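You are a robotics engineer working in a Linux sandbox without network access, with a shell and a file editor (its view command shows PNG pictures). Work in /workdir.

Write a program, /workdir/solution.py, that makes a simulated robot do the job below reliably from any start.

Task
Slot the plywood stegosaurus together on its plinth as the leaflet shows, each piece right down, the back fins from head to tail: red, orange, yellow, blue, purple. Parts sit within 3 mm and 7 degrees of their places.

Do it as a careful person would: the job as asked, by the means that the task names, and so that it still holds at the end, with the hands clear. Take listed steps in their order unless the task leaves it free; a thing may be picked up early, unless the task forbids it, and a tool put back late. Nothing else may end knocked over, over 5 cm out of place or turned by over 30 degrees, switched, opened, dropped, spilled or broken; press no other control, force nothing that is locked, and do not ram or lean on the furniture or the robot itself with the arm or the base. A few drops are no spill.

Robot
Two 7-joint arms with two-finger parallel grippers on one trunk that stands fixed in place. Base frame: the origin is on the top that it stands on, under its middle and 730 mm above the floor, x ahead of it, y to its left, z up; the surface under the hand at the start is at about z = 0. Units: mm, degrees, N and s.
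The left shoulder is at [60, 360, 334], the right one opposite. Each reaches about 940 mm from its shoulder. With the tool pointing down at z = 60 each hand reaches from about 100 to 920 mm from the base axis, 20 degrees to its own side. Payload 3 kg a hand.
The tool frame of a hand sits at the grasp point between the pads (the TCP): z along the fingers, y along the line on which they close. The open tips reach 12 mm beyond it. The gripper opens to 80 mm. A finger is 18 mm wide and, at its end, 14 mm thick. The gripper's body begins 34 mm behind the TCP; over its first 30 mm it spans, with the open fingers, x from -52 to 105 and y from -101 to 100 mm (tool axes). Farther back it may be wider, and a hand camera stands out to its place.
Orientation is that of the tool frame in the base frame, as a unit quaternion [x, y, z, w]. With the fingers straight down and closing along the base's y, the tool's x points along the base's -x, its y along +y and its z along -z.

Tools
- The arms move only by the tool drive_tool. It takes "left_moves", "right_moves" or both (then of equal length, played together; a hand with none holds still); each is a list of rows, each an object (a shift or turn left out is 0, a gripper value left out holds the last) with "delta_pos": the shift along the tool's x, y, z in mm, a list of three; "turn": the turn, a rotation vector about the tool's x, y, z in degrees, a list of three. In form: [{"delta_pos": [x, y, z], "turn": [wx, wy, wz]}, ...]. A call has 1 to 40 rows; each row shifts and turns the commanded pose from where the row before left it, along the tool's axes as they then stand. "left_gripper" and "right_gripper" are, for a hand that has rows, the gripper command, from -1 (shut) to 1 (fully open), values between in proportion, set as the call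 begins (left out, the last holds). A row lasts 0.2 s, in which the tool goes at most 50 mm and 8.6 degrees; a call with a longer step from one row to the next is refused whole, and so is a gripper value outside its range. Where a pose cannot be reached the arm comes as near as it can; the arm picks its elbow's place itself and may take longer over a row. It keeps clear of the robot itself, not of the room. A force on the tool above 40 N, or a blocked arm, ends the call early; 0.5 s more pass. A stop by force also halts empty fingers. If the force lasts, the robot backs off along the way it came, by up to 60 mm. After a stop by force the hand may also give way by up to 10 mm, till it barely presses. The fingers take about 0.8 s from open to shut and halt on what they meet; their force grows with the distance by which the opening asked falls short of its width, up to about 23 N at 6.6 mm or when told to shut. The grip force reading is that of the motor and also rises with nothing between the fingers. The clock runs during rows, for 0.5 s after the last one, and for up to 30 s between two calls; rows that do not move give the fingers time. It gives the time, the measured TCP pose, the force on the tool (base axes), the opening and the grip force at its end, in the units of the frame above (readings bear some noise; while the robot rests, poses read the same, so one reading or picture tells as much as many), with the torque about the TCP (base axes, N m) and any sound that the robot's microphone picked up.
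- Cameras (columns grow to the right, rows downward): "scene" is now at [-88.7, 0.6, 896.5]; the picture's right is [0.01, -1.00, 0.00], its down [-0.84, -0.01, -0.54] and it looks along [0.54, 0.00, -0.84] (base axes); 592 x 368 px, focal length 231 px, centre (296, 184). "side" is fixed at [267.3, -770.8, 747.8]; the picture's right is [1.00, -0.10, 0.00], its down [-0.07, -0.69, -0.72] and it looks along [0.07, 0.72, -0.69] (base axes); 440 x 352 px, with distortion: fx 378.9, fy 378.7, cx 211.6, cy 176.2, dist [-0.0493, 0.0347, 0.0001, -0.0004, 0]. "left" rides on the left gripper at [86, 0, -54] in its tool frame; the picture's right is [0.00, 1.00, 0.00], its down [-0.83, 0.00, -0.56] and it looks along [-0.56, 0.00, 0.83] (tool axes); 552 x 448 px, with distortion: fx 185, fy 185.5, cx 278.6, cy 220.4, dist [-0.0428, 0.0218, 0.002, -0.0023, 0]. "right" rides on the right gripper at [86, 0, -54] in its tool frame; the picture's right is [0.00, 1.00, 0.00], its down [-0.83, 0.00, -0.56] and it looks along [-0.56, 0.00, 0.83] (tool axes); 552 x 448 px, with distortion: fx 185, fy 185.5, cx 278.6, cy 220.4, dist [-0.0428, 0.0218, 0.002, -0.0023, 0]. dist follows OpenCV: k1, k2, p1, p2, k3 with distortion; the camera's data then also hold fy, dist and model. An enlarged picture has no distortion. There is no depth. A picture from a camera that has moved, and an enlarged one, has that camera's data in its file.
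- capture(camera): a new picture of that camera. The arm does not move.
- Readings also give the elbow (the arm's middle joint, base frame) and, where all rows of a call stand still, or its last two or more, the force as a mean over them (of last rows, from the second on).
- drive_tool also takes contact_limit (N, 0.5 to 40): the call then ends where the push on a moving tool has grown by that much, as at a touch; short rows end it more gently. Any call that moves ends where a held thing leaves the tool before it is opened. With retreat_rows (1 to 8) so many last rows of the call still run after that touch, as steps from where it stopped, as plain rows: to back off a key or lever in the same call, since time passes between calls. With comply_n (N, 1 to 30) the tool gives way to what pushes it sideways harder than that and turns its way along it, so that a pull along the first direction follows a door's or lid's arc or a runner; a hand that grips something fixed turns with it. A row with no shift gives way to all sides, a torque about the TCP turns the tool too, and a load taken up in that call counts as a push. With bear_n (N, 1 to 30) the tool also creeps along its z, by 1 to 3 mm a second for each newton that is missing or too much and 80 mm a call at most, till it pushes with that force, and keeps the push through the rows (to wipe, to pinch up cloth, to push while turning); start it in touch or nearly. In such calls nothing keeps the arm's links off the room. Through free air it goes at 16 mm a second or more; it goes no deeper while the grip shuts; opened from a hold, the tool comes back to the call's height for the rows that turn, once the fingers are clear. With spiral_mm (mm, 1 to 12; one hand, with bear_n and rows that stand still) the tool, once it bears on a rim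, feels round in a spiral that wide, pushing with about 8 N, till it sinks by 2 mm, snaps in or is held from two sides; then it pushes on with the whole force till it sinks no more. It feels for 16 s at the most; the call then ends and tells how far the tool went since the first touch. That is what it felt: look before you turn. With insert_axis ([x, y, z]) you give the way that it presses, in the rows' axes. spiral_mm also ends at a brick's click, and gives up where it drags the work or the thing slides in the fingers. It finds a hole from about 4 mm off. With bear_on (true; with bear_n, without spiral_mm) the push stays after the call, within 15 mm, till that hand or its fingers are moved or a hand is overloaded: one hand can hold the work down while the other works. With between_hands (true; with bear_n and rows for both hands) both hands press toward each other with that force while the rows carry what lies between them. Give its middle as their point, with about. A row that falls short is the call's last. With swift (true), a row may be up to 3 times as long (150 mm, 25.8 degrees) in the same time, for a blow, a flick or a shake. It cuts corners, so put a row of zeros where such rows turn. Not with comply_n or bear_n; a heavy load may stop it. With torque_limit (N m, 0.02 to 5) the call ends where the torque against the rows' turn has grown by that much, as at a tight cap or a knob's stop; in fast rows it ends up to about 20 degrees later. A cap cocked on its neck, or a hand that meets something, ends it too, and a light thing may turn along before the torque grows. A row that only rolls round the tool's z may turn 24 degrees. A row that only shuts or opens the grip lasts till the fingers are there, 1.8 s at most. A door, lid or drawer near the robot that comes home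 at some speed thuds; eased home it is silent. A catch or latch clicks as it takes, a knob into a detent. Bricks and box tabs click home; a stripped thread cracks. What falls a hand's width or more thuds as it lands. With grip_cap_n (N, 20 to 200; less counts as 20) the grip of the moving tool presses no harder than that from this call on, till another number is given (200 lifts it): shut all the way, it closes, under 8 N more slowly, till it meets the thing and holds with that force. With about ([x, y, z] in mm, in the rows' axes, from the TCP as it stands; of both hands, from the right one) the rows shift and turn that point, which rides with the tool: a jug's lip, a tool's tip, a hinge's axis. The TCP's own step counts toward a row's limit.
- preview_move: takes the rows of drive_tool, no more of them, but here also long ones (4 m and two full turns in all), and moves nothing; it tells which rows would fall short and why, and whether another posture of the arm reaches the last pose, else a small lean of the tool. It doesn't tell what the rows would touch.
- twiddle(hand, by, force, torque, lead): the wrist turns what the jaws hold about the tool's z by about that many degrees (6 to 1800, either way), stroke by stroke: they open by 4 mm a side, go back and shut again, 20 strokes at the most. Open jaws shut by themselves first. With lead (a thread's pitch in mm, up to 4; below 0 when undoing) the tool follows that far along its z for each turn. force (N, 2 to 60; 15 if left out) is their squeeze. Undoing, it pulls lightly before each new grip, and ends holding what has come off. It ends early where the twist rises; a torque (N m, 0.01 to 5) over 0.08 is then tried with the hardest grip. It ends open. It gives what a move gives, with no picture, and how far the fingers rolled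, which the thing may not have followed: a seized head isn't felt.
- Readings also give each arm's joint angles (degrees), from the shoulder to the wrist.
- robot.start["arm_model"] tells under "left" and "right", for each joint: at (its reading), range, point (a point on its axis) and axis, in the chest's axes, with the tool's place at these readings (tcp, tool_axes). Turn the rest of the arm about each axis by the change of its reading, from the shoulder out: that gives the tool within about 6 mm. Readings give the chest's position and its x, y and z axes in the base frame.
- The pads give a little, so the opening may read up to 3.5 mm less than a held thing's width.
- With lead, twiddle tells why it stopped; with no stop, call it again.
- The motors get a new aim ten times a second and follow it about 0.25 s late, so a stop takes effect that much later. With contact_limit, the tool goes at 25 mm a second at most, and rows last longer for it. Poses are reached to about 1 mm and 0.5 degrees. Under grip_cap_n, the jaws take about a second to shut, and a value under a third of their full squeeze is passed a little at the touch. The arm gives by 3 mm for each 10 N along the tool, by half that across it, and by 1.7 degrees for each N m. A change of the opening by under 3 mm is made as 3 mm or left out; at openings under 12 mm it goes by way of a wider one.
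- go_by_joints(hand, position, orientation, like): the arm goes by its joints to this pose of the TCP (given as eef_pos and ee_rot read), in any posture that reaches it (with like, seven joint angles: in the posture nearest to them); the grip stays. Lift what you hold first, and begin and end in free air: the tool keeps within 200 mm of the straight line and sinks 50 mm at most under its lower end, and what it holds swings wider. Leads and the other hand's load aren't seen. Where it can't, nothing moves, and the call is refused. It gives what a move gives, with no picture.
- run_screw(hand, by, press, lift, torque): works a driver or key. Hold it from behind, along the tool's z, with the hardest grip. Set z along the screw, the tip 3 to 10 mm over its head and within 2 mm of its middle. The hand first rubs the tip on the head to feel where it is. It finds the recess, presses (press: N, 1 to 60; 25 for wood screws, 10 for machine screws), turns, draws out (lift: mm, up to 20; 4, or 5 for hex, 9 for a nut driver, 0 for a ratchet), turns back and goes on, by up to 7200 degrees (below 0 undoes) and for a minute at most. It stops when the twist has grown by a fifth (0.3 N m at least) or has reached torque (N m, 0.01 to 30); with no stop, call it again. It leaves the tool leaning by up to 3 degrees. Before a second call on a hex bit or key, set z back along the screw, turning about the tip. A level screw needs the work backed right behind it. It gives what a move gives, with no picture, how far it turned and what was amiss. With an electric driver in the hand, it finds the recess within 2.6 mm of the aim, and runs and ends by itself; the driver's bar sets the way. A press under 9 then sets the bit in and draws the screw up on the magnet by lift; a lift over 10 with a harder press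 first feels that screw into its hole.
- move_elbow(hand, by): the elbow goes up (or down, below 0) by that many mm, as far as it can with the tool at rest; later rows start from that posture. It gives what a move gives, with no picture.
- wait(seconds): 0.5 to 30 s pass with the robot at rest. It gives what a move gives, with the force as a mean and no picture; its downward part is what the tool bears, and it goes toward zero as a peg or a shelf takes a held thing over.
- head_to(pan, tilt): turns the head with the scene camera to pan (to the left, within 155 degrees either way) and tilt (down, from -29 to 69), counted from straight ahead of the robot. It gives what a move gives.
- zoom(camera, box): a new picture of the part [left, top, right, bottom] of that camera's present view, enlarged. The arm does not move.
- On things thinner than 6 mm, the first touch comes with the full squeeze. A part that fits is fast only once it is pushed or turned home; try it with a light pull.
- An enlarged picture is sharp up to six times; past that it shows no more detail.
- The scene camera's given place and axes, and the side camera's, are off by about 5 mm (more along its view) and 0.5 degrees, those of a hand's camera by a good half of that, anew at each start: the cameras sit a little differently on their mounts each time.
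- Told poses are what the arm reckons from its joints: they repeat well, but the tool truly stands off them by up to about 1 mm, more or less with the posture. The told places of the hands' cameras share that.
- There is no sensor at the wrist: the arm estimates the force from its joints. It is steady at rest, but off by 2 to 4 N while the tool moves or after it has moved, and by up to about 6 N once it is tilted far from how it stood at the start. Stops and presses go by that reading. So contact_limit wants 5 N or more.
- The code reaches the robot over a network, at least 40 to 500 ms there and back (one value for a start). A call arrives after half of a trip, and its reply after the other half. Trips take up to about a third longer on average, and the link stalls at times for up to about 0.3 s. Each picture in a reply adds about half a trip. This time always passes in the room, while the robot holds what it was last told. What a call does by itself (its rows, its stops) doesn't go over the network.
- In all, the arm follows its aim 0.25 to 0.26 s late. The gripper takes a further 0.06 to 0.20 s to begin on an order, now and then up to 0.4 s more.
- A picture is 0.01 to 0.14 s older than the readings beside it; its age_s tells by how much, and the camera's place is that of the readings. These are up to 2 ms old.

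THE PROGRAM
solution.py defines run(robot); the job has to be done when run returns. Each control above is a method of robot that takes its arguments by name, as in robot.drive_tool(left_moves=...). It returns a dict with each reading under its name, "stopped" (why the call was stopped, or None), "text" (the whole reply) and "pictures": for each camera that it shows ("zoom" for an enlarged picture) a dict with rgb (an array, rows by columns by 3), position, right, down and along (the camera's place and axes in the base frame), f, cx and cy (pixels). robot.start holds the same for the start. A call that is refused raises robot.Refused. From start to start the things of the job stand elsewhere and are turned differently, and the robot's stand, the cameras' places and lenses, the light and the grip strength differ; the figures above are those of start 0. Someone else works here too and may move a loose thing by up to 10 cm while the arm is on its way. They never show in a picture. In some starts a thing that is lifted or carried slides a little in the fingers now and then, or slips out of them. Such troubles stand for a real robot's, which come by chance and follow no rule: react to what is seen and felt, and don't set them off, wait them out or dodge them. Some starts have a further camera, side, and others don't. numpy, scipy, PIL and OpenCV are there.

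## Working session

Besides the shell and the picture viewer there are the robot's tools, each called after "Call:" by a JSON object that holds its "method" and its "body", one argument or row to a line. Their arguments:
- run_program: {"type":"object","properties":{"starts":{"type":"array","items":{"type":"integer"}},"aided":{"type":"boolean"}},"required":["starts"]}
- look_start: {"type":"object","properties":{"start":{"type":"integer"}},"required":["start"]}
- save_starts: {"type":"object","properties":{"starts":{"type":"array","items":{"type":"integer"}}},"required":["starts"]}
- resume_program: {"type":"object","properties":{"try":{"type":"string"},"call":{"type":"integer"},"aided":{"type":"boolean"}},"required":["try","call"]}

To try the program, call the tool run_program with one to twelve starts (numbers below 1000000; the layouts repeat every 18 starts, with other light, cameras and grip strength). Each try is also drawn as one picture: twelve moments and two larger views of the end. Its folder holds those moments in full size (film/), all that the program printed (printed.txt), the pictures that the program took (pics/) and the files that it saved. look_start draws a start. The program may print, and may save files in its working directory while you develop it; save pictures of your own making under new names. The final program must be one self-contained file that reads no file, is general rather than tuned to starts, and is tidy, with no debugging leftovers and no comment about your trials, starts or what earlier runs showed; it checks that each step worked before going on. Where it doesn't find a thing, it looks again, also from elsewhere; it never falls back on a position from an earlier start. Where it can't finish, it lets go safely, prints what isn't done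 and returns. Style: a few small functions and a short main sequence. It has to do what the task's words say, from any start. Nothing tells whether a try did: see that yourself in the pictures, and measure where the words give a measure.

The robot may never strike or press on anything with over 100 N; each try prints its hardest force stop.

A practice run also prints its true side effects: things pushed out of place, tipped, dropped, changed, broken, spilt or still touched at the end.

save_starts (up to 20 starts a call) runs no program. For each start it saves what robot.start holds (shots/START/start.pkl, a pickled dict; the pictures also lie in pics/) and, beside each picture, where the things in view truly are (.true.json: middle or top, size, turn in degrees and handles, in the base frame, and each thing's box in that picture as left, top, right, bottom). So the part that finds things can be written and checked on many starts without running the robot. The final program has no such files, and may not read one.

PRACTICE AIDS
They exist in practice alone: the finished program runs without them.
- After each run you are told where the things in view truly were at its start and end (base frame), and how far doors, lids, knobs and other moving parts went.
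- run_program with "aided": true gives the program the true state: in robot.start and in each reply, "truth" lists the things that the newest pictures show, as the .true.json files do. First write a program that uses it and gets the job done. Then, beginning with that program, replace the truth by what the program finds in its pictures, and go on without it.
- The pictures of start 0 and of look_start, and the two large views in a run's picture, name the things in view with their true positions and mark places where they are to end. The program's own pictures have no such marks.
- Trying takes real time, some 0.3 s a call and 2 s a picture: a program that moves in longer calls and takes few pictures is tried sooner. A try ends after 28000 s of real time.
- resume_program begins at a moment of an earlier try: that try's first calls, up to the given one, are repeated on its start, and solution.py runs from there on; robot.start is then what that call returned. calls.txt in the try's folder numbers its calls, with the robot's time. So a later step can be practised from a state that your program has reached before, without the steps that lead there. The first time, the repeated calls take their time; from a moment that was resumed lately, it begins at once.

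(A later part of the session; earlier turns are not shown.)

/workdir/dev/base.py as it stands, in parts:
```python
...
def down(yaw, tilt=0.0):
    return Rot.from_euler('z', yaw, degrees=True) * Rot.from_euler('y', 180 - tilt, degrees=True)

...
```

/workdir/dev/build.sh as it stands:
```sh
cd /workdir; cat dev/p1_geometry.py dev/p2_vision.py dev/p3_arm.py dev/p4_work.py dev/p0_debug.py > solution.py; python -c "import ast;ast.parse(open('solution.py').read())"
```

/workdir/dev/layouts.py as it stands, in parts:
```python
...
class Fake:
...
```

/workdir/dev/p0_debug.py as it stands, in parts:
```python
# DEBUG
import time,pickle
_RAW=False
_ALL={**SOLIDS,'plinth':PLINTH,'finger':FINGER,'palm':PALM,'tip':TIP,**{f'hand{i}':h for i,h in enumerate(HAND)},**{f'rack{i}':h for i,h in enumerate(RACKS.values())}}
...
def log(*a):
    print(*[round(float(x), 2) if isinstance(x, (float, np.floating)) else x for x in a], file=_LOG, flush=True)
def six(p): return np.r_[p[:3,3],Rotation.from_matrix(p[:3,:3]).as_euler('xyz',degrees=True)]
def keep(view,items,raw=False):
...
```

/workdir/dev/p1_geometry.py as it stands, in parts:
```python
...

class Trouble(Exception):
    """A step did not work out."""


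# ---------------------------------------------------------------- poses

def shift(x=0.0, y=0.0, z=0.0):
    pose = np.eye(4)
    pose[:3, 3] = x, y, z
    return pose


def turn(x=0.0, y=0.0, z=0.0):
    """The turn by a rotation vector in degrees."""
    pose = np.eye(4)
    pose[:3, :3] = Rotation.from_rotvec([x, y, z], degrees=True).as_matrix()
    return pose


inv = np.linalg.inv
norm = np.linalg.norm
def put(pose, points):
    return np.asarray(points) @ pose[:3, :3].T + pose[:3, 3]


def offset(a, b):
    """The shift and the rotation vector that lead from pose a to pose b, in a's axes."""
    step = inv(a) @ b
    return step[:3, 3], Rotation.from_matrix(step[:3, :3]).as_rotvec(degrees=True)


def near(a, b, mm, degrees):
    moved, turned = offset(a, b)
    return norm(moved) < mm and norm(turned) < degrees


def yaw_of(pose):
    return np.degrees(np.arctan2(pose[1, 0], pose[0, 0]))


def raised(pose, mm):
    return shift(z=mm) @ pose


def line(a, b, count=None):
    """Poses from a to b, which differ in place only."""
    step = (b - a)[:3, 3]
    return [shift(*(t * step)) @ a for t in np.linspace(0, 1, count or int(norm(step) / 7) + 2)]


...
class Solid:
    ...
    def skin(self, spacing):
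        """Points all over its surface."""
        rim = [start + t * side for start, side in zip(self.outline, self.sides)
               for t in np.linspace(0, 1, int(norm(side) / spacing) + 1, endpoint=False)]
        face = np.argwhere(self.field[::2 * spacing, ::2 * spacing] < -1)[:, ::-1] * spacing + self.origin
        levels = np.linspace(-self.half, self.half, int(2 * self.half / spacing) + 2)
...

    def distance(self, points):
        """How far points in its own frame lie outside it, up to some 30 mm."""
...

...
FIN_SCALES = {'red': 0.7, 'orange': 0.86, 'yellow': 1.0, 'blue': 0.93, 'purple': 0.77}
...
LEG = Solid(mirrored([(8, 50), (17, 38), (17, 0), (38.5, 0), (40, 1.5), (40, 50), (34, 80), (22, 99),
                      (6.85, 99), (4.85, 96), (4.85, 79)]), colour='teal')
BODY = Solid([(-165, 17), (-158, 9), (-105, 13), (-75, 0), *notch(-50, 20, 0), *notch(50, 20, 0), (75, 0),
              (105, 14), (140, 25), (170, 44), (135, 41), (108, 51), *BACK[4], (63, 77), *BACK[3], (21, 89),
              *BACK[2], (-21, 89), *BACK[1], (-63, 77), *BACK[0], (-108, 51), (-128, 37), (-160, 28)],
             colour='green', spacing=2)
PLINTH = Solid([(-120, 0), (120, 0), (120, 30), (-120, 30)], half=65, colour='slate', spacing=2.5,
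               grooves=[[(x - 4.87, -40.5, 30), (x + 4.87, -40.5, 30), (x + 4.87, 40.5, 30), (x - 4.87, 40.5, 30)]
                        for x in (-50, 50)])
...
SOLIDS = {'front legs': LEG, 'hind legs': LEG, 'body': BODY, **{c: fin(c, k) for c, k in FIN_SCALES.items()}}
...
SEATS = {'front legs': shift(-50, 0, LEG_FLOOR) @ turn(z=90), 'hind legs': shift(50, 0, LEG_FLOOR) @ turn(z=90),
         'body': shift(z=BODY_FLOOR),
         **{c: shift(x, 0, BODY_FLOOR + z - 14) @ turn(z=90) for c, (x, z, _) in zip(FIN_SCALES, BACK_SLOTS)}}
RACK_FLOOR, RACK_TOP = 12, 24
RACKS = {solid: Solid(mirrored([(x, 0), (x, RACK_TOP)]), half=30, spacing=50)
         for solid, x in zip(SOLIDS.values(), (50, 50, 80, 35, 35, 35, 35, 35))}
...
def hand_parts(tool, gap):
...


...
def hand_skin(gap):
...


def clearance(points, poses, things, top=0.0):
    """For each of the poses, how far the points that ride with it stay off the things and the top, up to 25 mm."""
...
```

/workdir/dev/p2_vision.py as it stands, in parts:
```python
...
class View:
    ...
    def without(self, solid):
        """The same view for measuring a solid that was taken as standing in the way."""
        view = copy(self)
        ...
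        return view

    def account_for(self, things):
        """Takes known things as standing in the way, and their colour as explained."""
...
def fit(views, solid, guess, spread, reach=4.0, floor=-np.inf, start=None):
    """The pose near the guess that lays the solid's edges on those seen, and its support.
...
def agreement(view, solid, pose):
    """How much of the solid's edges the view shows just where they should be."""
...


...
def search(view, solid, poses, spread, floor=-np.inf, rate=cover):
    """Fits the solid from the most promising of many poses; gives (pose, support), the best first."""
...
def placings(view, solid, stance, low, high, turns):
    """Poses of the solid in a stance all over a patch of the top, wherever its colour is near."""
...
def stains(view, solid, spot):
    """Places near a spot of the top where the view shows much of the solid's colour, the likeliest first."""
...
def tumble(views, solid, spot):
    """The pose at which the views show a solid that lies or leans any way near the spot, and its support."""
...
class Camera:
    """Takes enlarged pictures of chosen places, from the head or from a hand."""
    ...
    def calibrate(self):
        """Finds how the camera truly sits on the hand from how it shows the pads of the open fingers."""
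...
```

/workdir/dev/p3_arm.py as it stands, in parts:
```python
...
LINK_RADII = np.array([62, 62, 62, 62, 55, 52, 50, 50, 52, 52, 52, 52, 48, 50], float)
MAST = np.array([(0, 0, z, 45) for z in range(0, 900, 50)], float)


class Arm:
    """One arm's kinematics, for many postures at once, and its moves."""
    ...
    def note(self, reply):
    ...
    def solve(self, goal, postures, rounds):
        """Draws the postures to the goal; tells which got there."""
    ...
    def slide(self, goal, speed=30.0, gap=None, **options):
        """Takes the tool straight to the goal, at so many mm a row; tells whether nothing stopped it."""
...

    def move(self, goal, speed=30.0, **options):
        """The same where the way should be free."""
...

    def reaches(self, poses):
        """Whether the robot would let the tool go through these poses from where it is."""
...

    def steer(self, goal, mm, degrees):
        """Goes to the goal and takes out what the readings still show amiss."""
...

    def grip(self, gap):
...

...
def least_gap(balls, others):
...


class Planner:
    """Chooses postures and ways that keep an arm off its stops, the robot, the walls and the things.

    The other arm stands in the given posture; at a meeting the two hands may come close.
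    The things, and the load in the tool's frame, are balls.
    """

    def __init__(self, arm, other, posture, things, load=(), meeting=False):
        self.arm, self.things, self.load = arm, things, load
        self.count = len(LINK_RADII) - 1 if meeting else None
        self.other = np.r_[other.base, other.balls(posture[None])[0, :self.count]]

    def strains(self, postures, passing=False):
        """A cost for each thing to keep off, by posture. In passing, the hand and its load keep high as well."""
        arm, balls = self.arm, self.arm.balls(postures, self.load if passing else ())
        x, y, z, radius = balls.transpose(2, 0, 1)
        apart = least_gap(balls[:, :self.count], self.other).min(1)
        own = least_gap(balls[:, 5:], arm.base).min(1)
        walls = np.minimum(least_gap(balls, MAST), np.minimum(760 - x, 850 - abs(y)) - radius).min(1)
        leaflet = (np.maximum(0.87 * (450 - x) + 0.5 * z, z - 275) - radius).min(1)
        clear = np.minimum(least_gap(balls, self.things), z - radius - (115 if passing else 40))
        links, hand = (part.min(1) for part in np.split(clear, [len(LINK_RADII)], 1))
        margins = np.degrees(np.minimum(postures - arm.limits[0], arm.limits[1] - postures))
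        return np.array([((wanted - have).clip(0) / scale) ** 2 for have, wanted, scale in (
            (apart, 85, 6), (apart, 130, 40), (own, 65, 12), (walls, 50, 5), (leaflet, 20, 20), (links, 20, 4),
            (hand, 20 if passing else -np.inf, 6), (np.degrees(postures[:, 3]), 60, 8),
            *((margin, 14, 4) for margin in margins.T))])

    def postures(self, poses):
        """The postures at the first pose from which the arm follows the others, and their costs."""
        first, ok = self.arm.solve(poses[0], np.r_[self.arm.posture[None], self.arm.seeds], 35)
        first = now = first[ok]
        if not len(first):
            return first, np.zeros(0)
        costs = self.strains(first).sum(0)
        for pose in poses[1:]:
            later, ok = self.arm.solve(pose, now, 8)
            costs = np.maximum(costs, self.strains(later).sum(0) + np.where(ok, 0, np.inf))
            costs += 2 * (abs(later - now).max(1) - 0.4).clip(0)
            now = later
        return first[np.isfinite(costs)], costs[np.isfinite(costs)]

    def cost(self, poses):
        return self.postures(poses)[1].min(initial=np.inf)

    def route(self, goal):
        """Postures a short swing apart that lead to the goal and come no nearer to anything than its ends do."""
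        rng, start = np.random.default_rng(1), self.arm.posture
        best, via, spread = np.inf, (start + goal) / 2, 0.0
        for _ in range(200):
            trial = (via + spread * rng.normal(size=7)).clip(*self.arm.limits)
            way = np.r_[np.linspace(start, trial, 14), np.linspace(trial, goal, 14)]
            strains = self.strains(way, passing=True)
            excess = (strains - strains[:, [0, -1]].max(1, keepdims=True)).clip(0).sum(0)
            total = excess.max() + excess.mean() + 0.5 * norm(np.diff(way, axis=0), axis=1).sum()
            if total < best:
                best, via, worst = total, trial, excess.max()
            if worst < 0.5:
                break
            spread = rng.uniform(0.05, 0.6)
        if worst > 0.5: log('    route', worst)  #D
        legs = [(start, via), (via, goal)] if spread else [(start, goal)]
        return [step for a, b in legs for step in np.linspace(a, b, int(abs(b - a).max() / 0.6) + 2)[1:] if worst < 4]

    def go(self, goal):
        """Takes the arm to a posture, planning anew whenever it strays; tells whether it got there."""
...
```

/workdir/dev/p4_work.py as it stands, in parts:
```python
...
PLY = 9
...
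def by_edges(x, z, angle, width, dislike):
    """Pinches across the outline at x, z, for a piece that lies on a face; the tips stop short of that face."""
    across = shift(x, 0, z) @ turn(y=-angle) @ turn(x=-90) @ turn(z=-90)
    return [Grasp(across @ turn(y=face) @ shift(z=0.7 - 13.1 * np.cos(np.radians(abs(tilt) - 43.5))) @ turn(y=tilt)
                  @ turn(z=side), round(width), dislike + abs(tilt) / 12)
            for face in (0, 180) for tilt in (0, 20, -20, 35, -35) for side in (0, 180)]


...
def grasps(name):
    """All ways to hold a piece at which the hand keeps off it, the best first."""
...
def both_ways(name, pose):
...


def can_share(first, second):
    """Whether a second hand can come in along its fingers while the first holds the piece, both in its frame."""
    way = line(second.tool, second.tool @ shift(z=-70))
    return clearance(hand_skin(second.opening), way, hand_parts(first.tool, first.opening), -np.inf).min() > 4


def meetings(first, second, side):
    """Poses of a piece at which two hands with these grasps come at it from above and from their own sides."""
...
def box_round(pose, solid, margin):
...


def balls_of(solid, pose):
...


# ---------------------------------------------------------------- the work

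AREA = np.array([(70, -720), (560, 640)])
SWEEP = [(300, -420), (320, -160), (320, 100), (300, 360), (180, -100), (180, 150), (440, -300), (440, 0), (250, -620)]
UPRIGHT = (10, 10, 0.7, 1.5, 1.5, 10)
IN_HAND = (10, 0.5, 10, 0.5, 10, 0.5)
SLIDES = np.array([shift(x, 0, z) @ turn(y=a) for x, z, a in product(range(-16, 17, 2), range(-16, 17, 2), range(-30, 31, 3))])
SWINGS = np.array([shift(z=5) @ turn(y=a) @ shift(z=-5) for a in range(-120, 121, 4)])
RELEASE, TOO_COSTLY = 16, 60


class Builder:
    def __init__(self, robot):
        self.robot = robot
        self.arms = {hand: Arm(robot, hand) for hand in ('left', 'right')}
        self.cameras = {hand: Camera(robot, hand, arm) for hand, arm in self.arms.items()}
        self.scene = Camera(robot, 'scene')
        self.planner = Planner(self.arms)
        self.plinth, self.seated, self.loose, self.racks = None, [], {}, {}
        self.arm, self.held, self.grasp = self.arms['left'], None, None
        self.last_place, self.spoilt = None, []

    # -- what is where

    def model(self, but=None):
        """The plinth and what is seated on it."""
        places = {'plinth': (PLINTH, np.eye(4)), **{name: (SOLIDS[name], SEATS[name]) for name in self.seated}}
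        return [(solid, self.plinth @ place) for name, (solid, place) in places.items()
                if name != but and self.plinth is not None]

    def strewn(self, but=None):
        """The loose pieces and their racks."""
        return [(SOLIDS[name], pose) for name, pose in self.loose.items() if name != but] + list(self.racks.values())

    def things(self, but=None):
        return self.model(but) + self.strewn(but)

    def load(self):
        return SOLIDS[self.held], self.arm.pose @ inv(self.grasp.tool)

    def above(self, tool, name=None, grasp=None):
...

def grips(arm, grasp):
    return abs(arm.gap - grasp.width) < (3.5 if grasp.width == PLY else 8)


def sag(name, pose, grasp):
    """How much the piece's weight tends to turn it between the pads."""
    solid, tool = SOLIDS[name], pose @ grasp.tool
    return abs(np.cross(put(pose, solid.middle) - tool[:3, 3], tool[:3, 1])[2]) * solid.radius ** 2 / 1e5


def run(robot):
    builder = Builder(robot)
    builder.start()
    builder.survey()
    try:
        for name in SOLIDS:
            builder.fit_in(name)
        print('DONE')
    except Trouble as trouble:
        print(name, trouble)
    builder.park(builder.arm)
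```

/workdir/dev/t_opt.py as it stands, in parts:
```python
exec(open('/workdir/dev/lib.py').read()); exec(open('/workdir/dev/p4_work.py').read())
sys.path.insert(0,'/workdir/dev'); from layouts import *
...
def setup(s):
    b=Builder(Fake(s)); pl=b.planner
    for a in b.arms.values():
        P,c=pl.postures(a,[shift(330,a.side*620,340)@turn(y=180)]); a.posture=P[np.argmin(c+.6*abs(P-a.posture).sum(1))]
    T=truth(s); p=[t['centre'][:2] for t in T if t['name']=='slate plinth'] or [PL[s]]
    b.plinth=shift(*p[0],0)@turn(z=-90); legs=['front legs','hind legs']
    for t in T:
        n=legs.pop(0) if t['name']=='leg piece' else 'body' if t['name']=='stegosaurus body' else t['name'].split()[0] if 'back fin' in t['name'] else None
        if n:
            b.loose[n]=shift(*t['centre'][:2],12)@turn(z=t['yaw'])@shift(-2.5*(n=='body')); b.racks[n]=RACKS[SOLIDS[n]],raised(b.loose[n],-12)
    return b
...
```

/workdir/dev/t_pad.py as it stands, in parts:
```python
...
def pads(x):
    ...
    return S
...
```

```bash
cd /workdir && python - <<'E'
def sub(s,a,b):
    assert s.count(a)==1,(s.count(a),a); return s.replace(a,b)
p=open('dev/p3_arm.py').read()
a=p.index("class Planner:"); b=p.index("    def route(self, goal):")
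p=p[:a]+'''class Planner:
    """Chooses postures and ways that keep an arm off its stops, the walls, the other arm and the things.

    The other arm, the things and the load (in the tool's frame) are given as balls.
    """

    def __init__(self, arm, load, other, things):
        self.arm, self.load, self.other, self.things = arm, load, other, things

    def strains(self, postures, meeting=False, passing=False):
        """A cost for each thing to keep off, by posture.

        At a meeting the two hands may come close; in passing, the hand and its load keep well over everything.
        """
        arm, balls = self.arm, self.arm.balls(postures, self.load if passing else ())
        x, y, z, radius = balls.transpose(2, 0, 1)
        count = len(LINK_RADII) - 1 if meeting else None
        apart = least_gap(balls[:, :count], np.r_[arm.base * (1, -1, 1, 1), self.other[:count]]).min(1)
        own = least_gap(balls[:, 5:], arm.base).min(1)
        walls = np.minimum(least_gap(balls, MAST), np.minimum(760 - x, 850 - abs(y)) - radius).min(1)
        leaflet = (np.maximum(0.87 * (450 - x) + 0.5 * z, z - 275) - radius).min(1)
        clear = np.minimum(least_gap(balls, self.things), z - radius - (115 if passing else 40))
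        links, hand = (part.min(1) for part in np.split(clear, [len(LINK_RADII)], 1))
        margins = np.degrees(np.minimum(postures - arm.limits[0], arm.limits[1] - postures))
        return np.array([((wanted - have).clip(0) / scale) ** 2 for have, wanted, scale in (
            (apart, 85, 6), (apart, 130, 40), (own, 65, 12), (walls, 50, 5), (leaflet, 20, 20), (links, 20, 4),
            (hand, 20 if passing else -np.inf, 6), (np.degrees(postures[:, 3]), 60, 8),
            *((margin, 14, 4) for margin in margins.T))])

    def postures(self, poses, meeting=False):
        """The postures at the first pose from which the arm follows the others, and their costs."""
        first, ok = self.arm.solve(poses[0], np.r_[self.arm.posture[None], self.arm.seeds], 35)
        first = now = first[ok]
        if not len(first):
            return first, np.zeros(0)
        costs = self.strains(first, meeting).sum(0)
        for pose in poses[1:]:
            later, ok = self.arm.solve(pose, now, 8)
            costs = np.maximum(costs, self.strains(later, meeting).sum(0) + np.where(ok, 0, np.inf))
            costs += 2 * (abs(later - now).max(1) - 0.4).clip(0)
            now = later
        return first[costs < TOO_COSTLY], costs[costs < TOO_COSTLY]

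    def cost(self, poses, meeting=False):
        return self.postures(poses, meeting)[1].min(initial=np.inf)

'''+p[b:]
p=sub(p,"MAST = np.array([(0, 0, z, 45) for z in range(0, 900, 50)], float)\n","MAST = np.array([(0, 0, z, 45) for z in range(0, 900, 50)], float)\nTOO_COSTLY = 60\n")
open('dev/p3_arm.py','w').write(p)

old=open('dev/p4_work.py').read()
head=old[:old.index('# ---------------------------------------------------------------- the work')]
head=head.rstrip()+'''


def grips(arm, grasp):
    return abs(arm.gap - grasp.width) < (3.5 if grasp.width == PLY else 8)


def sag(name, pose, grasp):
    """How much the piece's weight tends to turn it between the pads."""
    solid, tool = SOLIDS[name], pose @ grasp.tool
    return abs(np.cross(put(pose, solid.middle) - tool[:3, 3], tool[:3, 1])[2]) * solid.radius ** 2 / 1e5


def sits(name, pose, seat):
    middle = shift(*SOLIDS[name].middle)
    log('  sits', name, min((np.concatenate(offset(way @ middle, pose @ middle)) for way in both_ways(name, seat)), key=norm))  #D
    return any(near(way @ middle, pose @ middle, 3, 5) for way in both_ways(name, seat))


'''
body='''# ---------------------------------------------------------------- the work

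AREA = np.array([(70, -720), (560, 640)])
SWEEP = np.array([(300, -420), (320, -160), (320, 100), (300, 360), (180, -100), (180, 150), (440, -300), (440, 0),
                  (250, -620)])
UPRIGHT = (10, 10, 0.7, 1.5, 1.5, 10)
IN_HAND = (10, 0.5, 10, 0.5, 10, 0.5)
SLIDES = np.array([shift(x, 0, z) @ turn(y=a) for a in range(-60, 61, 4) for x, z in product(range(-39, 40, 3), repeat=2)])
SWINGS = np.array([shift(z=5) @ turn(y=a) @ shift(z=-5) for a in range(-120, 121, 4)])
DOWN = turn(y=180)
RELEASE = 16


class Builder:
    def __init__(self, robot):
        self.robot = robot
        self.arms = [Arm(robot, hand) for hand in ('left', 'right')]
        self.cameras = {arm: Camera(robot, arm.hand, arm) for arm in self.arms}
        self.scene = Camera(robot, 'scene')
        self.plinth, self.seated, self.loose, self.racks = None, [], {}, {}
        self.arm, self.held, self.grasp = self.arms[0], None, None
        self.last_place, self.spoilt = None, []

    # -- what is where

    def model(self, but=None):
        """The plinth and what is seated on it."""
        places = {'plinth': (PLINTH, np.eye(4)), **{name: (SOLIDS[name], SEATS[name]) for name in self.seated}}
        return [(solid, self.plinth @ place) for name, (solid, place) in places.items()
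                if name != but and self.plinth is not None]

    def strewn(self, but=None):
        """The loose pieces and their racks."""
        return [(SOLIDS[name], pose) for name, pose in self.loose.items() if name != but] + list(self.racks.values())

    def things(self, but=None):
        return self.model(but) + self.strewn(but)

    def load(self):
        return SOLIDS[self.held], self.arm.pose @ inv(self.grasp.tool)

    def above(self, tool, name=None, grasp=None):
        """The tool's pose raised till the hand, and a piece in that grasp, are well over all things."""
        points = np.r_[hand_skin(80), put(inv(grasp.tool), SOLIDS[name].skin(5))] if grasp else hand_skin(80)
        ceiling = max([115] + [put(pose, solid.corners)[..., 2].max() for solid, pose in self.things()])
        return raised(tool, max(0, ceiling + 30 - put(tool, points)[:, 2].min()))

    # -- getting about

    def other(self, arm):
        return self.arms[arm is self.arms[0]]

    def planner(self, arm, beside=None):
        """Plans for an arm while the other one is in the posture beside, else at rest."""
        other = self.other(arm)
        loads = {self.arm: balls_of(SOLIDS[self.held], inv(self.grasp.tool))[::2]} if self.held else {}
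        return Planner(arm, loads.get(arm, ()),
                       other.balls((other.rest if beside is None else beside)[None], loads.get(other, ()))[0],
                       np.concatenate([MAST[:1]] + [balls_of(*thing) for thing in self.things() if thing[0].half < 10]))

    def travel(self, arm, poses, meeting=False):
        """Takes the tool to the first pose, in a posture from which it can follow the others; tells whether it could."""
        planner = self.planner(arm, self.other(arm).posture)
        postures, costs = planner.postures(poses, meeting)
        for _ in range(4):
            if not len(costs):
                break
            goal = postures[np.argmin(costs + 0.6 * abs(postures - arm.posture).sum(1))]
            log('travel', arm.hand, poses[0][:3, 3], 'cost', costs.min(), np.degrees(goal).round())  #D
            if planner.go(goal) and arm.reaches(poses):
                arm.move(poses[0])
                return True
            others = abs(postures - goal).max(1) > 0.35
            postures, costs = postures[others], costs[others]
        return False

    def rise(self, arm):
        goal = self.above(arm.aim, self.held, self.grasp if arm is self.arm else None)
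        if not near(arm.aim, goal, 1, 1) and not arm.slide(goal, speed=20):
            arm.slide(goal, speed=5, contact_limit=10)

    def park(self, arm):
        spot = shift(330, arm.side * 620, 340) @ DOWN
        if not near(arm.pose, spot, 10, 10):
            self.rise(arm)
            arm.grip(80)
            if self.travel(arm, [spot]):
                arm.rest = arm.posture

    def use(self, arm):
        self.park(self.other(arm))
        self.arm = arm

    def start(self):
        self.robot.head_to(pan=0, tilt=62)
        self.scene.look()
        for arm in self.arms:
            arm.slide(raised(arm.aim, max(0, 370 - arm.aim[2, 3])), gap=80)
        for arm in self.arms:
            self.park(arm)
            self.cameras[arm].calibrate()
            log('calibrated', arm.hand, six(inv(self.cameras[arm].told) @ self.cameras[arm].mount))  #D

    # -- finding things

    def look(self, points=None, blockers=()):
        return self.cameras[self.arm].look(points, blockers)

    def look_round(self, spot, count, reach):
        """Views of the top within reach of a spot, taken by a hand from up to four places."""
        places = [(60, 70), (-70, -60), (60, -70), (-70, 60)][:count]
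        tours = [(arm, [self.above(shift(spot[0] + x + 1.6 * lean, spot[1] + y, 200) @ turn(y=180 + lean)) for x, y in places])
                 for arm in self.arms for lean in (20, 0, 40, -20)]
        box = np.array(list(product((-reach, reach), (-reach, reach), (0, 120)))) + (*spot[:2], 0)
        for arm, poses in sorted(tours, key=lambda t: self.planner(t[0]).cost(t[1]) + 2 * (t[0] is not self.arm))[:4]:
            self.use(arm)
            if self.travel(arm, poses):
                return [self.look(box, self.model()) for pose in poses if arm.slide(pose)]
        return []

    def standing(self, view, solid, area):
        """The poses at which the view shows such a piece standing in a rack."""
        poses = placings(view, solid, shift(z=RACK_FLOOR), *area, range(0, 360 if solid is BODY else 180, 6))
        taken, found = [pose for other, pose in self.model() if other is solid], []
        for _ in range(2 if solid is LEG else 1):
            for other in taken + found:
                poses = poses[norm(poses[:, :2, 3] - other[:2, 3], axis=1) > 30]
            fits = search(view, solid, poses, UPRIGHT, RACK_TOP + 1)[:1]
            if solid is BODY:
                fits += [fit([view], solid, pose @ turn(z=180), UPRIGHT, 10, RACK_TOP + 1) for pose, _ in fits]
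            pose, support = max(fits, key=lambda result: result[1], default=(None, 0))
            if support > 0.72 and all(norm(pose[:2, 3] - other[:2, 3]) > 30 for other in taken + found):
                log('  seen', solid.colour, six(pose), support)  #D
                found.append(pose)
        return found

    def take_stock(self, view, area):
        """Notes the plinth and the pieces that stand in their racks within the area."""
        if self.plinth is None:
            poses = placings(view, PLINTH, np.eye(4), *area, range(-180, 0, 6))
            for pose, support in search(view, PLINTH, poses, (10, 10, 1, 0.3, 0.3, 5), 2)[:1]:
                log('  plinth', six(pose), support)  #D
                self.plinth = pose if support > 0.52 else None
        for solid in RACKS:
            names = [name for name in SOLIDS if SOLIDS[name] is solid and name not in self.seated]
            for pose in self.standing(view, solid, area)[:len(names)] if names else ():
                name = min(names, key=lambda n: norm(self.loose[n][:3, 3] - pose[:3, 3]) if n in self.loose else 28)
                names.remove(name)
                self.loose[name] = pose
                self.racks[name] = RACKS[solid], shift(*pose[:2, 3]) @ turn(z=yaw_of(pose))

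    def scan(self, spot, count, reach):
        views = self.look_round(spot, count, reach)
        for view in views:
            self.take_stock(view, (spot[:2] + np.array([[-reach], [reach]])).clip(*AREA))
        return views

    def survey(self):
        """Looks over the top from the head, then at each rack from close by, then wherever else something may be."""
        def missing():
            return self.plinth is None or len(self.loose) < len(SOLIDS)

        for middle in (0, 330, -330):
            if missing():
                self.take_stock(self.scene.look([(x, middle + y, 40) for x in AREA[:, 0] for y in (-310, 310)]), AREA)
        for group in (FIN_SCALES, ['body'], ['front legs', 'hind legs']):
            if places := [self.loose[name][:2, 3] for name in group if name in self.loose]:
                self.scan(np.mean(places, 0), 1, 190)
        for spot in SWEEP:
            if missing():
                self.scan(spot, 1, 240)
        if self.plinth is None:
            raise Trouble('the plinth is not to be seen')
        for view in self.look_round(self.plinth[:2, 3], 1, 140):
            self.plinth, support = fit([view], PLINTH, self.plinth, (20, 20, 2, 0.3, 0.3, 3), 20, 2)
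            log('  plinth', six(self.plinth), support)  #D

    def find(self, name):
        """Looks for a piece that was moved or dropped, first round the place where it last was."""
        solid = SOLIDS[name]
        for spot in ([] if self.last_place is None else [self.last_place[:2]]) + list(SWEEP):
            views = self.scan(spot, 2, 240)
            for view in views:
                view.account_for(self.strewn())
                keep(view, [])  #D
            hints = sorted((hint for view in views for hint in stains(view, solid, spot)), key=lambda hint: -hint[0])
            log('  hints', [(round(float(a), 2), b[:2].round()) for a, b in hints])  #D
            for _, place in hints[:3]:
                if name not in self.loose and name not in self.seated:
                    self.study(name, place)
            if name in self.loose or name in self.seated:
                return
        raise Lost('it is nowhere to be seen')

    def study(self, name, place):
        """Measures a piece that lies or leans near a place."""
        solid = SOLIDS[name]
        views = self.look_round(place, 4, solid.radius + 40)
        for view in views:
            view.account_for(self.strewn())
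        pose, support = tumble(views, solid, place) if len(views) > 1 else (None, 0)
        if pose is not None: log('  TUMBLE', six(pose), put(pose, solid.middle), support); [keep(v, [(solid, pose)], True) for v in views]  #D
        if support > 0.65 and sits(name, pose, self.seat_in(views, name, 3)):
            self.seated.append(name)
        elif support > 0.65:
            self.loose[name] = pose

    def seat_in(self, views, name, reach):
        """Where the piece has to go, as the views show the part that takes it."""
        solid, place = (BODY, SEATS['body']) if name in FIN_SCALES else (PLINTH, np.eye(4))
        pose, support = fit([view.without(solid) for view in views], solid, self.plinth @ place,
                            (reach, reach, 2, 0.5, 0.5, 2), reach, 2)
        log('  seat', six(pose @ inv(place)), support)  #D
        return (pose @ inv(place) if support > 0.5 else self.plinth) @ SEATS[name]

    def verify(self, name, seat, views):
        """Counts a piece as seated only if the views show it so."""
        solid = SOLIDS[name]
        pose, support = fit([view.without(solid) for view in views], solid, seat, (3,) * 6, 3)
        log('  seated', name, support)  #D
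        if support < 0.6 or not sits(name, pose, seat):
            [keep(view.without(solid), [(solid, pose)], True) for view in views]  #D
            log('  AMISS', name)  #D
            self.seated.remove(name)

    def inspect(self):
        """Looks whether the body and its fins all still sit right."""
        views = self.look_round(self.plinth[:2, 3], 4, 150)
        seats = {name: self.seat_in(views, name, 3) for name in ('body', *FIN_SCALES)}
        for name, seat in seats.items():
            self.verify(name, seat, views)

    # -- choosing how

    def fits_seat(self, name, grasp, margin):
        """The piece's seats, either way round, at which a hand with this grasp keeps off the other things."""
        return [seat for seat in both_ways(name, self.plinth @ SEATS[name]) if grasp.width == PLY and clearance(
            hand_skin(RELEASE), line(seat @ grasp.tool, raised(seat @ grasp.tool, 90)), self.things(but=name)).min() > margin]

    def seatings(self, name, arm, grasp, margin=1.5):
        """Those that the arm reaches, as (cost, seat, the tool's way down), the best first."""
        ways = [(seat, line(self.above(seat @ grasp.tool, name, grasp), seat @ grasp.tool, 4))
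                for seat in self.fits_seat(name, grasp, margin)]
        return sorted(((self.planner(arm).cost(way), seat, way) for seat, way in ways), key=lambda seating: seating[0])

    def onward(self, name, arm, grasp):
        """The cost of getting a piece from this grasp to its seat, if need be by way of the other hand."""
        cost = min((seating[0] for seating in self.seatings(name, arm, grasp)), default=np.inf)
        finals = (final._replace(tool=way @ final.tool) for final in grasps(name)[:12] if self.fits_seat(name, final, 1.5)
                  for way in both_ways(name, np.eye(4)))
        return cost if cost < 25 else 25 if any(can_share(grasp, final) for final in finals) else 50

    def way_in(self, name, pose, grasp):
        """The tool's poses high over a piece, before it and at it, if the hand can come down or in along its fingers."""
        goal, hand, others = pose @ grasp.tool, hand_skin(grasp.opening), self.things(but=name)
        load = put(inv(grasp.tool), SOLIDS[name].skin(5))
        if clearance(hand, goal, others) < 1.5 or any(near(goal, other, 8, 12) for other in self.spoilt):
            return None
        for before in (raised(goal, 45), goal @ shift(z=-60))[grasp.width != PLY:]:
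            top = self.above(before, name, grasp)
            out = line(raised(goal, 16), raised(before, 16)) + line(raised(before, 16), top)
            if (clearance(hand, line(before, goal) + line(top, before), self.things()).min() > 1.5
                    and clearance(hand, out, others).min() > 1 and clearance(load, out, others).min() > -2):
                return top, before, goal

    def options(self, name):
        """The arms, grasps and ways in that take a loose piece, the best first."""
        options = []
        for grasp, pose in product(grasps(name), both_ways(name, self.loose[name])):
            costs = sorted(option[0] for option in options)
            if len(costs) > 2 and costs[1] < grasp.dislike + (25 if len(costs) > 30 else 2):
                break
            if way := self.way_in(name, pose, grasp):
                for arm in self.arms:
                    cost = self.planner(arm).cost([*line(*way[:2], 3), way[2]]) + grasp.dislike + (arm is not self.arm)
                    if cost < np.inf:
                        options.append((cost + self.onward(name, arm, grasp), arm, pose, grasp, way))
        options.sort(key=lambda option: option[0])
        log('options', name, len(options), [(round(float(o[0]), 1), o[1].hand[0], o[3].width) for o in options[:6]])  #D
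        return [option[1:] for option in options[:6]]

    # -- picking

    def measure(self, name, pose, reach):
        """The loose piece's pose as the hand now sees it; it is forgotten if it is no longer there."""
        view = self.look(box_round(pose, SOLIDS[name], 10), self.things(but=name))
        seen, support = fit([view], SOLIDS[name], pose, (reach, reach, 1, 1, 1, 1.5), reach + 1)
        log('  measure', six(seen), support, np.concatenate(offset(pose, seen)))  #D
        if support < 0.6 or not near(pose, seen, 8, 6):
            keep(view, [(SOLIDS[name], seen)], True)  #D
            del self.loose[name]
            raise Trouble('it is not where it was seen')
        self.loose[name] = seen
        return seen

    def pick(self, name):
        self.last_place = self.loose[name][:3, 3]
        for arm, pose, grasp, (top, before, goal) in self.options(name):
            self.use(arm)
            if self.travel(arm, [top, before, goal]):
                break
        else:
            del self.loose[name]
            raise Trouble('no hand gets at it')
        log('  chose', arm.hand, six(pose), six(grasp.tool), grasp.width, (before - goal)[:3, 3])  #D
        lead, steps = inv(goal) @ before, line(top, before)
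        free = np.cumprod(clearance(hand_skin(80), steps, self.things()) > 10).sum()
        pose = self.measure(name, pose, 4)
        arm.move(shift(*(steps[max(free - 1, 0)] - goal)[:3, 3]) @ pose @ grasp.tool, speed=5, contact_limit=10)
        pose = self.measure(name, pose, 2)
        self.spoilt.append(pose @ grasp.tool)
        self.close_in(arm, pose @ grasp.tool, lead, grasp)
        self.spoilt.pop()
        self.held, self.grasp = name, grasp._replace(tool=inv(self.loose.pop(name)) @ arm.pose)
        arm.slide(raised(arm.aim, 16), speed=4)
        if not arm.slide(out := raised(pose @ grasp.tool @ lead, 16), speed=12):
            arm.slide(out, speed=5, contact_limit=10)
        self.rise(arm)
        self.check_hold()

    @staticmethod
    def close_in(arm, goal, lead, grasp):
        """Brings the open fingers round the piece and shuts them; draws back if that fails."""
        arm.grip(grasp.opening)
        arm.move(goal @ lead, speed=8, contact_limit=10)
        arm.steer(goal @ lead, 0.6, 0.5)
        if arm.slide(goal, speed=5, contact_limit=10):
            if grasp.width != PLY:
                arm.slide(goal @ shift(z=7), speed=1, contact_limit=6)
            arm.grip(0)
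        log('  gripped', arm.gap, grasp.width, arm.force, np.concatenate(offset(goal, arm.pose)))  #D
        if not grips(arm, grasp):
            arm.grip(grasp.opening)
            arm.slide(goal @ lead, speed=8)
            raise Trouble('the fingers missed it')

    def check_grip(self):
        if not grips(self.arm, self.grasp):
            raise Trouble('it slipped out of the fingers')

    def check_hold(self):
        """Measures how the piece sits in the fingers."""
        self.check_grip()
        (solid, pose), hold = self.load(), inv(self.grasp.tool)
        view = self.look(box_round(pose, solid, 20) if self.grasp.width == PLY or solid is not BODY else None)
        tool = self.arm.pose

        def best(fits):
            return max(fits, key=lambda result: agreement(view, solid, result[0]))

        if self.grasp.width == PLY:
            poses = tool @ SLIDES @ hold
            poses = poses[solid.distance((inv(poses) @ tool)[:, :3, 3]) < 7]
            pose, _ = best([fit([view], solid, tool @ hold, IN_HAND, 2), *search(view, solid, poses, IN_HAND, rate=band)])
            pose, support = best(fit([view], solid, pose @ shift(x, 0, z), IN_HAND, 2)
                                 for x, z in ((0, 0), (1.5, 0), (-1.5, 0), (0, 1.5), (0, -1.5)))
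        else:
            pose, support = best([fit([view], solid, tool @ hold, (3,) * 6, 3),
                                  *search(view, solid, tool @ SWINGS @ hold, (3,) * 6)])
        slid = not near(self.grasp.tool, inv(pose) @ tool, 2.5, 2.5)  #D
        log('  SLID' if slid else '  hold', np.concatenate(offset(self.grasp.tool, inv(pose) @ tool)), support, agreement(view, solid, pose), self.arm.gap)  #D
        if slid or support < .8: keep(view, [(solid, pose)], True)  #D
        if support > 0.4:
            self.grasp = self.grasp._replace(tool=inv(pose) @ tool)

    # -- passing a piece to the other hand

    def passes(self, name, taker):
        """The grasps in which the other hand can take the piece over, and where, the best first."""
        giver, first, seconds = self.arm, self.grasp, []
        for grasp, way in product(grasps(name), both_ways(name, np.eye(4))):
            second = grasp._replace(tool=way @ grasp.tool)
            if len(seconds) < 12 and can_share(first, second):
                seconds.append((second.dislike + self.onward(name, taker, second), second))
        options = []
        for onward, second in sorted(seconds, key=lambda option: option[0])[:4]:
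            for pose in meetings(first, second, giver.side):
                pose = self.above(pose @ first.tool, name, first) @ inv(first.tool)
                postures, costs = self.planner(giver).postures([pose @ first.tool @ shift(z=z) for z in (0, -80)])
                if costs.min(initial=np.inf) < 15:
                    way = [pose @ second.tool @ shift(z=z) for z in (-120, 0)]
                    cost = self.planner(taker, postures[costs.argmin()]).cost(way, meeting=True)
                    options.append((onward + costs.min() + cost + sag(name, pose, first), pose, second))
            if any(option[0] < onward + 3 for option in options):
                break
        options.sort(key=lambda option: option[0])
        log('PASSES', name, [round(float(o[0]), 1) for o in sorted(seconds, key=lambda o: o[0])[:5]], [round(float(o[0]), 1) for o in options[:6]])  #D
        return [option[1:] for option in options[:4] if option[0] < np.inf]

    def hand_over(self, name):
        giver, taker, solid = self.arm, self.other(self.arm), SOLIDS[name]
        for pose, grasp in self.passes(name, taker):
            self.park(taker)
            if self.travel(giver, [pose @ self.grasp.tool @ shift(z=z) for z in (0, -80)]):
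                self.check_hold()
                pose = self.load()[1]
                if can_share(self.grasp, grasp, 1) and self.travel(
                        taker, [pose @ grasp.tool @ shift(z=z) for z in (-120, -60)], meeting=True):
                    break
        else:
            raise Trouble('the hands cannot meet')
        log('  meet', six(pose), six(grasp.tool), grasp.width)  #D
        try:
            for back, reach in ((120, 6), (60, 2)):
                taker.move(pose @ grasp.tool @ shift(z=-back), gap=80 if back > 100 else grasp.opening + 10)
                view = self.cameras[taker].look(box_round(pose, solid, 12), hand_parts(giver.pose, giver.gap + 1))
                seen, support = fit([view], solid, pose, (reach / 2,) * 3 + (reach,) * 3, reach)
                log('  taker sees', np.concatenate(offset(pose, seen)), support); keep(view, [(solid, seen)], True)  #D
                pose = seen if support > 0.4 else pose
            self.close_in(taker, pose @ grasp.tool, shift(z=-50), grasp)
        except Trouble:
            taker.slide(pose @ grasp.tool @ shift(z=-120))
            raise
        giver.grip(self.grasp.opening)
        self.arm, self.grasp = taker, grasp._replace(tool=inv(pose) @ taker.pose)
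        giver.slide(giver.aim @ shift(z=-80), speed=10)
        taker.slide(taker.aim @ shift(z=-60), speed=10)
        self.park(giver)
        self.check_hold()

    # -- placing

    def carry(self, name):
        """Brings the piece over its seat, by way of the other hand if the grasp does not suit; gives that seat."""
        for _ in range(4):
            self.rise(self.arm)
            for _, seat, way in self.seatings(name, self.arm, self.grasp, -0.5):
                if self.travel(self.arm, way):
                    return seat
            self.hand_over(name)
        raise Trouble('no hand can bring it to its seat')

    def sight(self, name, flip, reach):
        """The tool's pose that seats the piece, from fresh looks at the piece and at its seat."""
        self.check_hold()
        if not self.fits_seat(name, self.grasp, -1):
            raise Trouble('it has slid too far in the fingers')
        base = BODY if name in FIN_SCALES else PLINTH
        place = self.plinth @ (SEATS['body'] if base is BODY else np.eye(4))
        view = self.look(box_round(place, base, reach), self.things() + [self.load()])
        return self.seat_in([view], name, reach) @ flip @ self.grasp.tool

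    def sink(self, name, goal, depth):
        """Lowers the piece into its slot, working it to and fro if it sticks; tells whether it got right down."""
        arm = self.arm
        arm.steer(raised(goal, depth + 2), 0.35, 0.3)
        arm.slide(raised(arm.aim, -depth - 6), speed=1, contact_limit=5)
        log('  down', arm.pose[2, 3] - goal[2, 3], arm.force)  #D
        self.check_grip()
        if arm.pose[2, 3] - goal[2, 3] >= 3.5:
            pressed = raised(arm.aim, -2)
            for aside in (0, 1.6, -1.6, 0):
                arm.slide(shift(*(aside * self.plinth[:3, 1 if name in FIN_SCALES else 0])) @ pressed, speed=0.4)
            arm.slide(raised(arm.aim, goal[2, 3] - 4 - arm.aim[2, 3]), speed=1, contact_limit=6)
            log('  DOWN2', arm.pose[2, 3] - goal[2, 3], arm.force)  #D
            self.check_grip()
        return arm.pose[2, 3] - goal[2, 3] < 3.5

    def place(self, name):
        flip = inv(self.plinth @ SEATS[name]) @ self.carry(name)
        arm, depth = self.arm, 30 if name in FIN_SCALES else 40 if name == 'body' else 15
        goal = self.sight(name, flip, 5)
        for aside in (0, 0, 0.4, -0.4, 0.8, -0.8, 1.2, -1.2):
            arm.move(raised(goal, depth + 8), speed=5, contact_limit=10)
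            goal = self.sight(name, flip, 2)
            if self.sink(name, goal @ shift(y=aside), depth):
                break
            arm.move(raised(arm.aim, goal[2, 3] + depth + 4 - arm.aim[2, 3]), speed=4)
        else:
            raise Trouble('it does not go into its slot')
        seat = goal @ inv(self.grasp.tool)
        self.seated.append(name)
        self.let_go()
        views = [self.look(box_round(seat, SOLIDS[name], 10), self.model())
                 for aside in (0, 60) if arm.slide(arm.aim @ shift(y=aside))]
        self.verify(name, seat, views)

    def let_go(self):
        self.arm.grip(max(RELEASE, self.grasp.width + 7))
        self.last_place = self.arm.pose[:3, 3].copy()
        self.held = self.grasp = None
        self.arm.slide(raised(self.arm.aim, 30), speed=6)
        self.rise(self.arm)
        self.arm.grip(80)

    def set_down(self):
        """Lays the piece that is held on the freest part of the top."""
        taken = np.concatenate([put(pose, solid.skin(9)) for solid, pose in self.things()] + [arm.base[:, :3] for arm in self.arms])
        spots = sorted(product(range(200, 420, 30), range(-480, 320, 30)), key=lambda s: -norm(taken[:, :2] - s, axis=1).min())
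        for spot in spots[:10]:
            low = shift(*spot, 30) @ DOWN
            if self.travel(self.arm, [self.above(low, self.held, self.grasp), low]):
                break
        log('SET DOWN', self.arm.pose[:3, 3])  #D
        self.arm.slide(raised(self.arm.aim, -self.arm.aim[2, 3]), speed=5, contact_limit=7)
        self.let_go()

    # -- the steps, with what to do when one fails

    def fit_in(self, name):
        """Gets one piece seated, starting over from wherever it is when a step fails."""
        self.spoilt, self.last_place, stuck = [], None, False
        for _ in range(12):
            try:
                if not self.held and name not in self.loose:
                    self.find(name)
                if name in self.loose:
                    self.pick(name)
                if self.held:
                    self.place(name)
            except Trouble as trouble:
                log('TROUBLE', name, trouble, self.arm.pose[:3, 3], self.arm.gap)  #D
                self.draw_back(set_down=stuck)
                stuck = bool(self.held)
            if name in self.seated:
                return
        raise Lost(f'the {name} piece would not go on')

    def draw_back(self, set_down):
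        """Gets both hands clear after a failed step."""
        self.arm.note(self.robot.wait(seconds=0.5))
        if self.held and not grips(self.arm, self.grasp):
            print('LOST', self.held, self.arm.pose[:3, 3].round())  #D
            self.let_go()
        self.rise(self.arm)
        self.park(self.other(self.arm))
        if not self.held:
            self.arm.grip(80)
        elif set_down:
            self.set_down()


def run(robot):
    builder = Builder(robot)
    try:
        builder.start()
        builder.survey()
        for _ in range(3):
            if len(builder.seated) < len(SOLIDS):
                for name in SOLIDS:
                    if name not in builder.seated:
                        builder.fit_in(name)
                builder.inspect()
    except (Trouble, Lost) as trouble:
        print('Giving up:', trouble)
        builder.draw_back(set_down=True)
    builder.park(builder.arm)
    left = [name for name in SOLIDS if name not in builder.seated]
    print('Not seated: ' + ', '.join(left) if left else 'The stegosaurus is built.')
'''
head=sub(head,'def can_share(first, second):','def can_share(first, second, margin=4):')
head=sub(head,'-np.inf).min() > 4\n','-np.inf).min() > margin\n')
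head=sub(head,'dislike + abs(tilt) / 12)','dislike + abs(tilt) / 8)')
open('dev/p4_work.py','w').write(head+body)
g=open('dev/p1_geometry.py').read()
g=sub(g,'''class Trouble(Exception):
    """A step did not work out."""
''','''class Trouble(Exception):
    """A step did not work out."""


class Lost(Exception):
    """Trying again will not help."""
''')
open('dev/p1_geometry.py','w').write(g)
d=open('dev/p0_debug.py').read()
d=d.replace("import time,pickle\n","import time,pickle,warnings\nwarnings.simplefilter('ignore')\n")
open('dev/p0_debug.py','w').write(d)
t=open('dev/t_opt.py').read()
t=t.replace("""    b=Builder(Fake(s)); pl=b.planner
    for a in b.arms.values():
        P,c=pl.postures(a,[shift(330,a.side*620,340)@turn(y=180)]); a.posture=P[np.argmin(c+.6*abs(P-a.posture).sum(1))]""","""    b=Builder(Fake(s))
    for a in b.arms:
        P,c=b.planner(a).postures([shift(330,a.side*620,340)@turn(y=180)]); a.rest=a.posture=P[np.argmin(c+.6*abs(P-a.posture).sum(1))]""")
open('dev/t_opt.py','w').write(t)
E
sh dev/build.sh; (timeout 570 python dev/t_opt.py 0 1 2 3 4 5 6 7 8 > /tmp/o1.txt 2>&1 &  timeout 570 python dev/t_opt.py 9 10 11 12 13 14 15 16 17 > /tmp/o2.txt 2>&1; wait); cat /tmp/o1.txt /tmp/o2.txt | cut -c1-260
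```

```text
{'front legs': 108, 'hind legs': 108, 'body': 75, 'red': 180, 'orange': 176, 'yellow': 165, 'blue': 173, 'purple': 184} 0.5028388500213623
0  |fro 1.5l 12,72,45 3s |hin 2.2r 0,72,-0 2s |bod 1.8r 0,63,-0 1s |red 0.0r 20,41,30 2s |ora 0.0r 20,44,30 1s |yel 0.0r 20,44,30 1s |blu 0.0r 20,44,30 2s |pur 13.6r 22,45,55 17s
1  |fro 1.6l 12,72,45 5s |hin 1.3r 0,72,-0 2s |bod 3.3r 0,63,-0 2s |red 0.0r 20,41,30 5s |ora 0.0r 20,44,30 2s |yel 0.0r 20,44,30 5s |blu 0.0r 20,44,30 2s |pur 3.4r 22,45,55 22s
2  |fro 2.9l 12,72,45 15s |hin 1.9r 0,72,-0 2s |bod 4.6r -21,64,-15 2s |red 0.0r 20,41,30 3s |ora 0.0r 20,44,30 2s |yel 0.1r 20,44,30 4s |blu 0.0r 20,44,30 5s |pur 2.0r 22,45,55 9s
3  |fro 19.9l 9,73,55 31s |hin 4.1l 12,72,45 17s |bod 0.0l 0,63,-0 1s |red 1.0r 20,41,30 5s |ora 0.0r 20,44,30 2s |yel 0.0r 20,44,30 2s |blu 0.0r 20,44,30 2s |pur 5.5r 22,45,55 23s
4  |fro 1.5l 12,72,45 6s |hin 2.9l 9,73,25 4s |bod 3.4r 0,63,-15 1s |red 0.0r 20,41,30 2s |ora 0.0r 20,44,30 2s |yel 0.0r 20,44,30 2s |blu 0.0r 20,44,30 2s |pur 18.5r 22,45,55 22s
5  |fro 1.0l 0,72,-0 2s |hin 1.0r 0,72,-0 2s |bod 3.8r 0,63,-0 4s |red 0.0r 20,41,30 3s |ora 1.4r 18,40,-0 4s |yel 0.0r 20,44,30 2s |blu 3.1l 20,44,15 3s |pur 14.9r 22,45,55 15s
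6  |fro 0.0l 0,72,-0 2s |hin 0.0l 0,72,-0 2s |bod 4.4l -21,64,-15 1s |red 2.5r 20,41,45 4s |ora 0.0r 20,44,30 2s |yel 1.2r 20,44,30 3s |blu 2.0r 22,45,55b 5s |pur 2.0r 22,45,55 7s
7  |fro 1.8l 12,72,45 4s |hin 1.9r 0,72,-0 2s |bod 0.0r 0,63,-0 1s |red 0.0r 20,41,30 2s |ora 0.0r 20,44,30 2s |yel 0.0r 20,44,30 3s |blu 0.0r 20,44,30 2s |pur 6.2r 22,45,55 30s
8  |fro 1.5l 12,72,45 9s |hin 2.2r 0,72,-0 6s |bod 4.9r 0,63,-0 4s |red 2.2l 18,40,-0 3s |ora 0.0l 20,44,30 3s |yel 1.6l 18,40,-0 4s |blu 4.3l 18,40,-15 17s |pur 2.2l 22,45,55 8s
{'front legs': 108, 'hind legs': 108, 'body': 75, 'red': 180, 'orange': 176, 'yellow': 165, 'blue': 173, 'purple': 184} 0.5070235729217529
9  |fro 1.9r 0,72,-0 2s |hin 0.0r 0,72,-0 1s |bod 1.1r 0,63,-0 1s |red 3.9l 18,40,-0 4s |ora 0.9l 20,44,30 1s |yel 1.0r 20,44,30 1s |blu 2.7l 18,40,-0 1s |pur 2.1l 22,45,55 5s
10  |fro 1.2r 0,72,-0 1s |hin 0.5r 9,73,25 3s |bod 3.6l 0,63,-0 2s |red 2.5r 20,41,45 2s |ora 0.0r 20,44,30 2s |yel 1.5r 20,44,45 3s |blu 30.8r 22,45,70b 9s |pur 2.0r 22,45,55 8s
11  |fro 3.4l 12,72,45 16s |hin 1.5l 12,72,45 7s |bod 2.6l 0,63,-0 1s |red 8.5l 22,45,25 27s |ora 2.5r 20,44,45 5s |yel 1.9r 20,44,45 7s |blu 5.0l 20,44,15 11s |pur 3.0r 22,45,55 11s
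12  |fro 1.5l 12,72,45 5s |hin 1.5l 12,72,45 9s |bod 2.6l 0,63,-0 1s |red 20.2r 22,45,70b 23s |ora 1.5r 20,44,45 4s |yel 1.5r 20,44,45 5s |blu 35.3l 18,40,-0 19s |pur 3.0r 22,45,55 9s
13  |fro 1.6r 0,72,-0 3s |hin 0.0r 0,72,-0 2s |bod 11.1r 0,63,-0 12s |red 0.0r 20,41,30 2s |ora 0.0r 20,44,30 4s |yel 0.0r 20,44,30 3s |blu 0.0r 20,44,30 3s |pur 9.1r 22,45,55 18s
14  |fro 3.0l 12,72,45 15s |hin 2.1r 0,72,-0 2s |bod 0.1r 0,63,-0 1s |red 0.0r 20,41,30 2s |ora 0.0r 20,44,30 3s |yel 0.0r 20,44,30 4s |blu 2.4r 22,45,55 3s |pur 3.6r 22,45,55 21s
15  |fro 1.5l 12,72,45 3s |hin 1.5r 0,72,-0 1s |bod 3.0r 0,63,-0 1s |red 0.0r 20,41,30 1s |ora 2.0r 20,44,45 5s |yel 0.9r 20,44,30 2s |blu 0.0r 20,44,30 3s |pur 2.0r 22,45,55 13s
16  |fro 2.4r 0,72,-0 2s |hin 0.4r 0,72,-0 3s |bod 2.3r 0,63,-0 2s |red 0.0r 20,41,30 3s |ora 0.1r 20,44,30 5s |yel 0.0r 20,44,30 4s |blu 1.5r 20,44,45 4s |pur 2.0r 22,45,55 23s
17  |fro 6.1l 12,72,45 14s |hin 2.2l 12,72,45 4s |bod 0.0l 0,63,-0 1s |red 0.0l 20,41,30 2s |ora 1.0r 20,44,30 4s |yel 0.0r 20,44,30 2s |blu 0.0r 20,44,30 2s |pur 4.0r 22,45,55 19s
```

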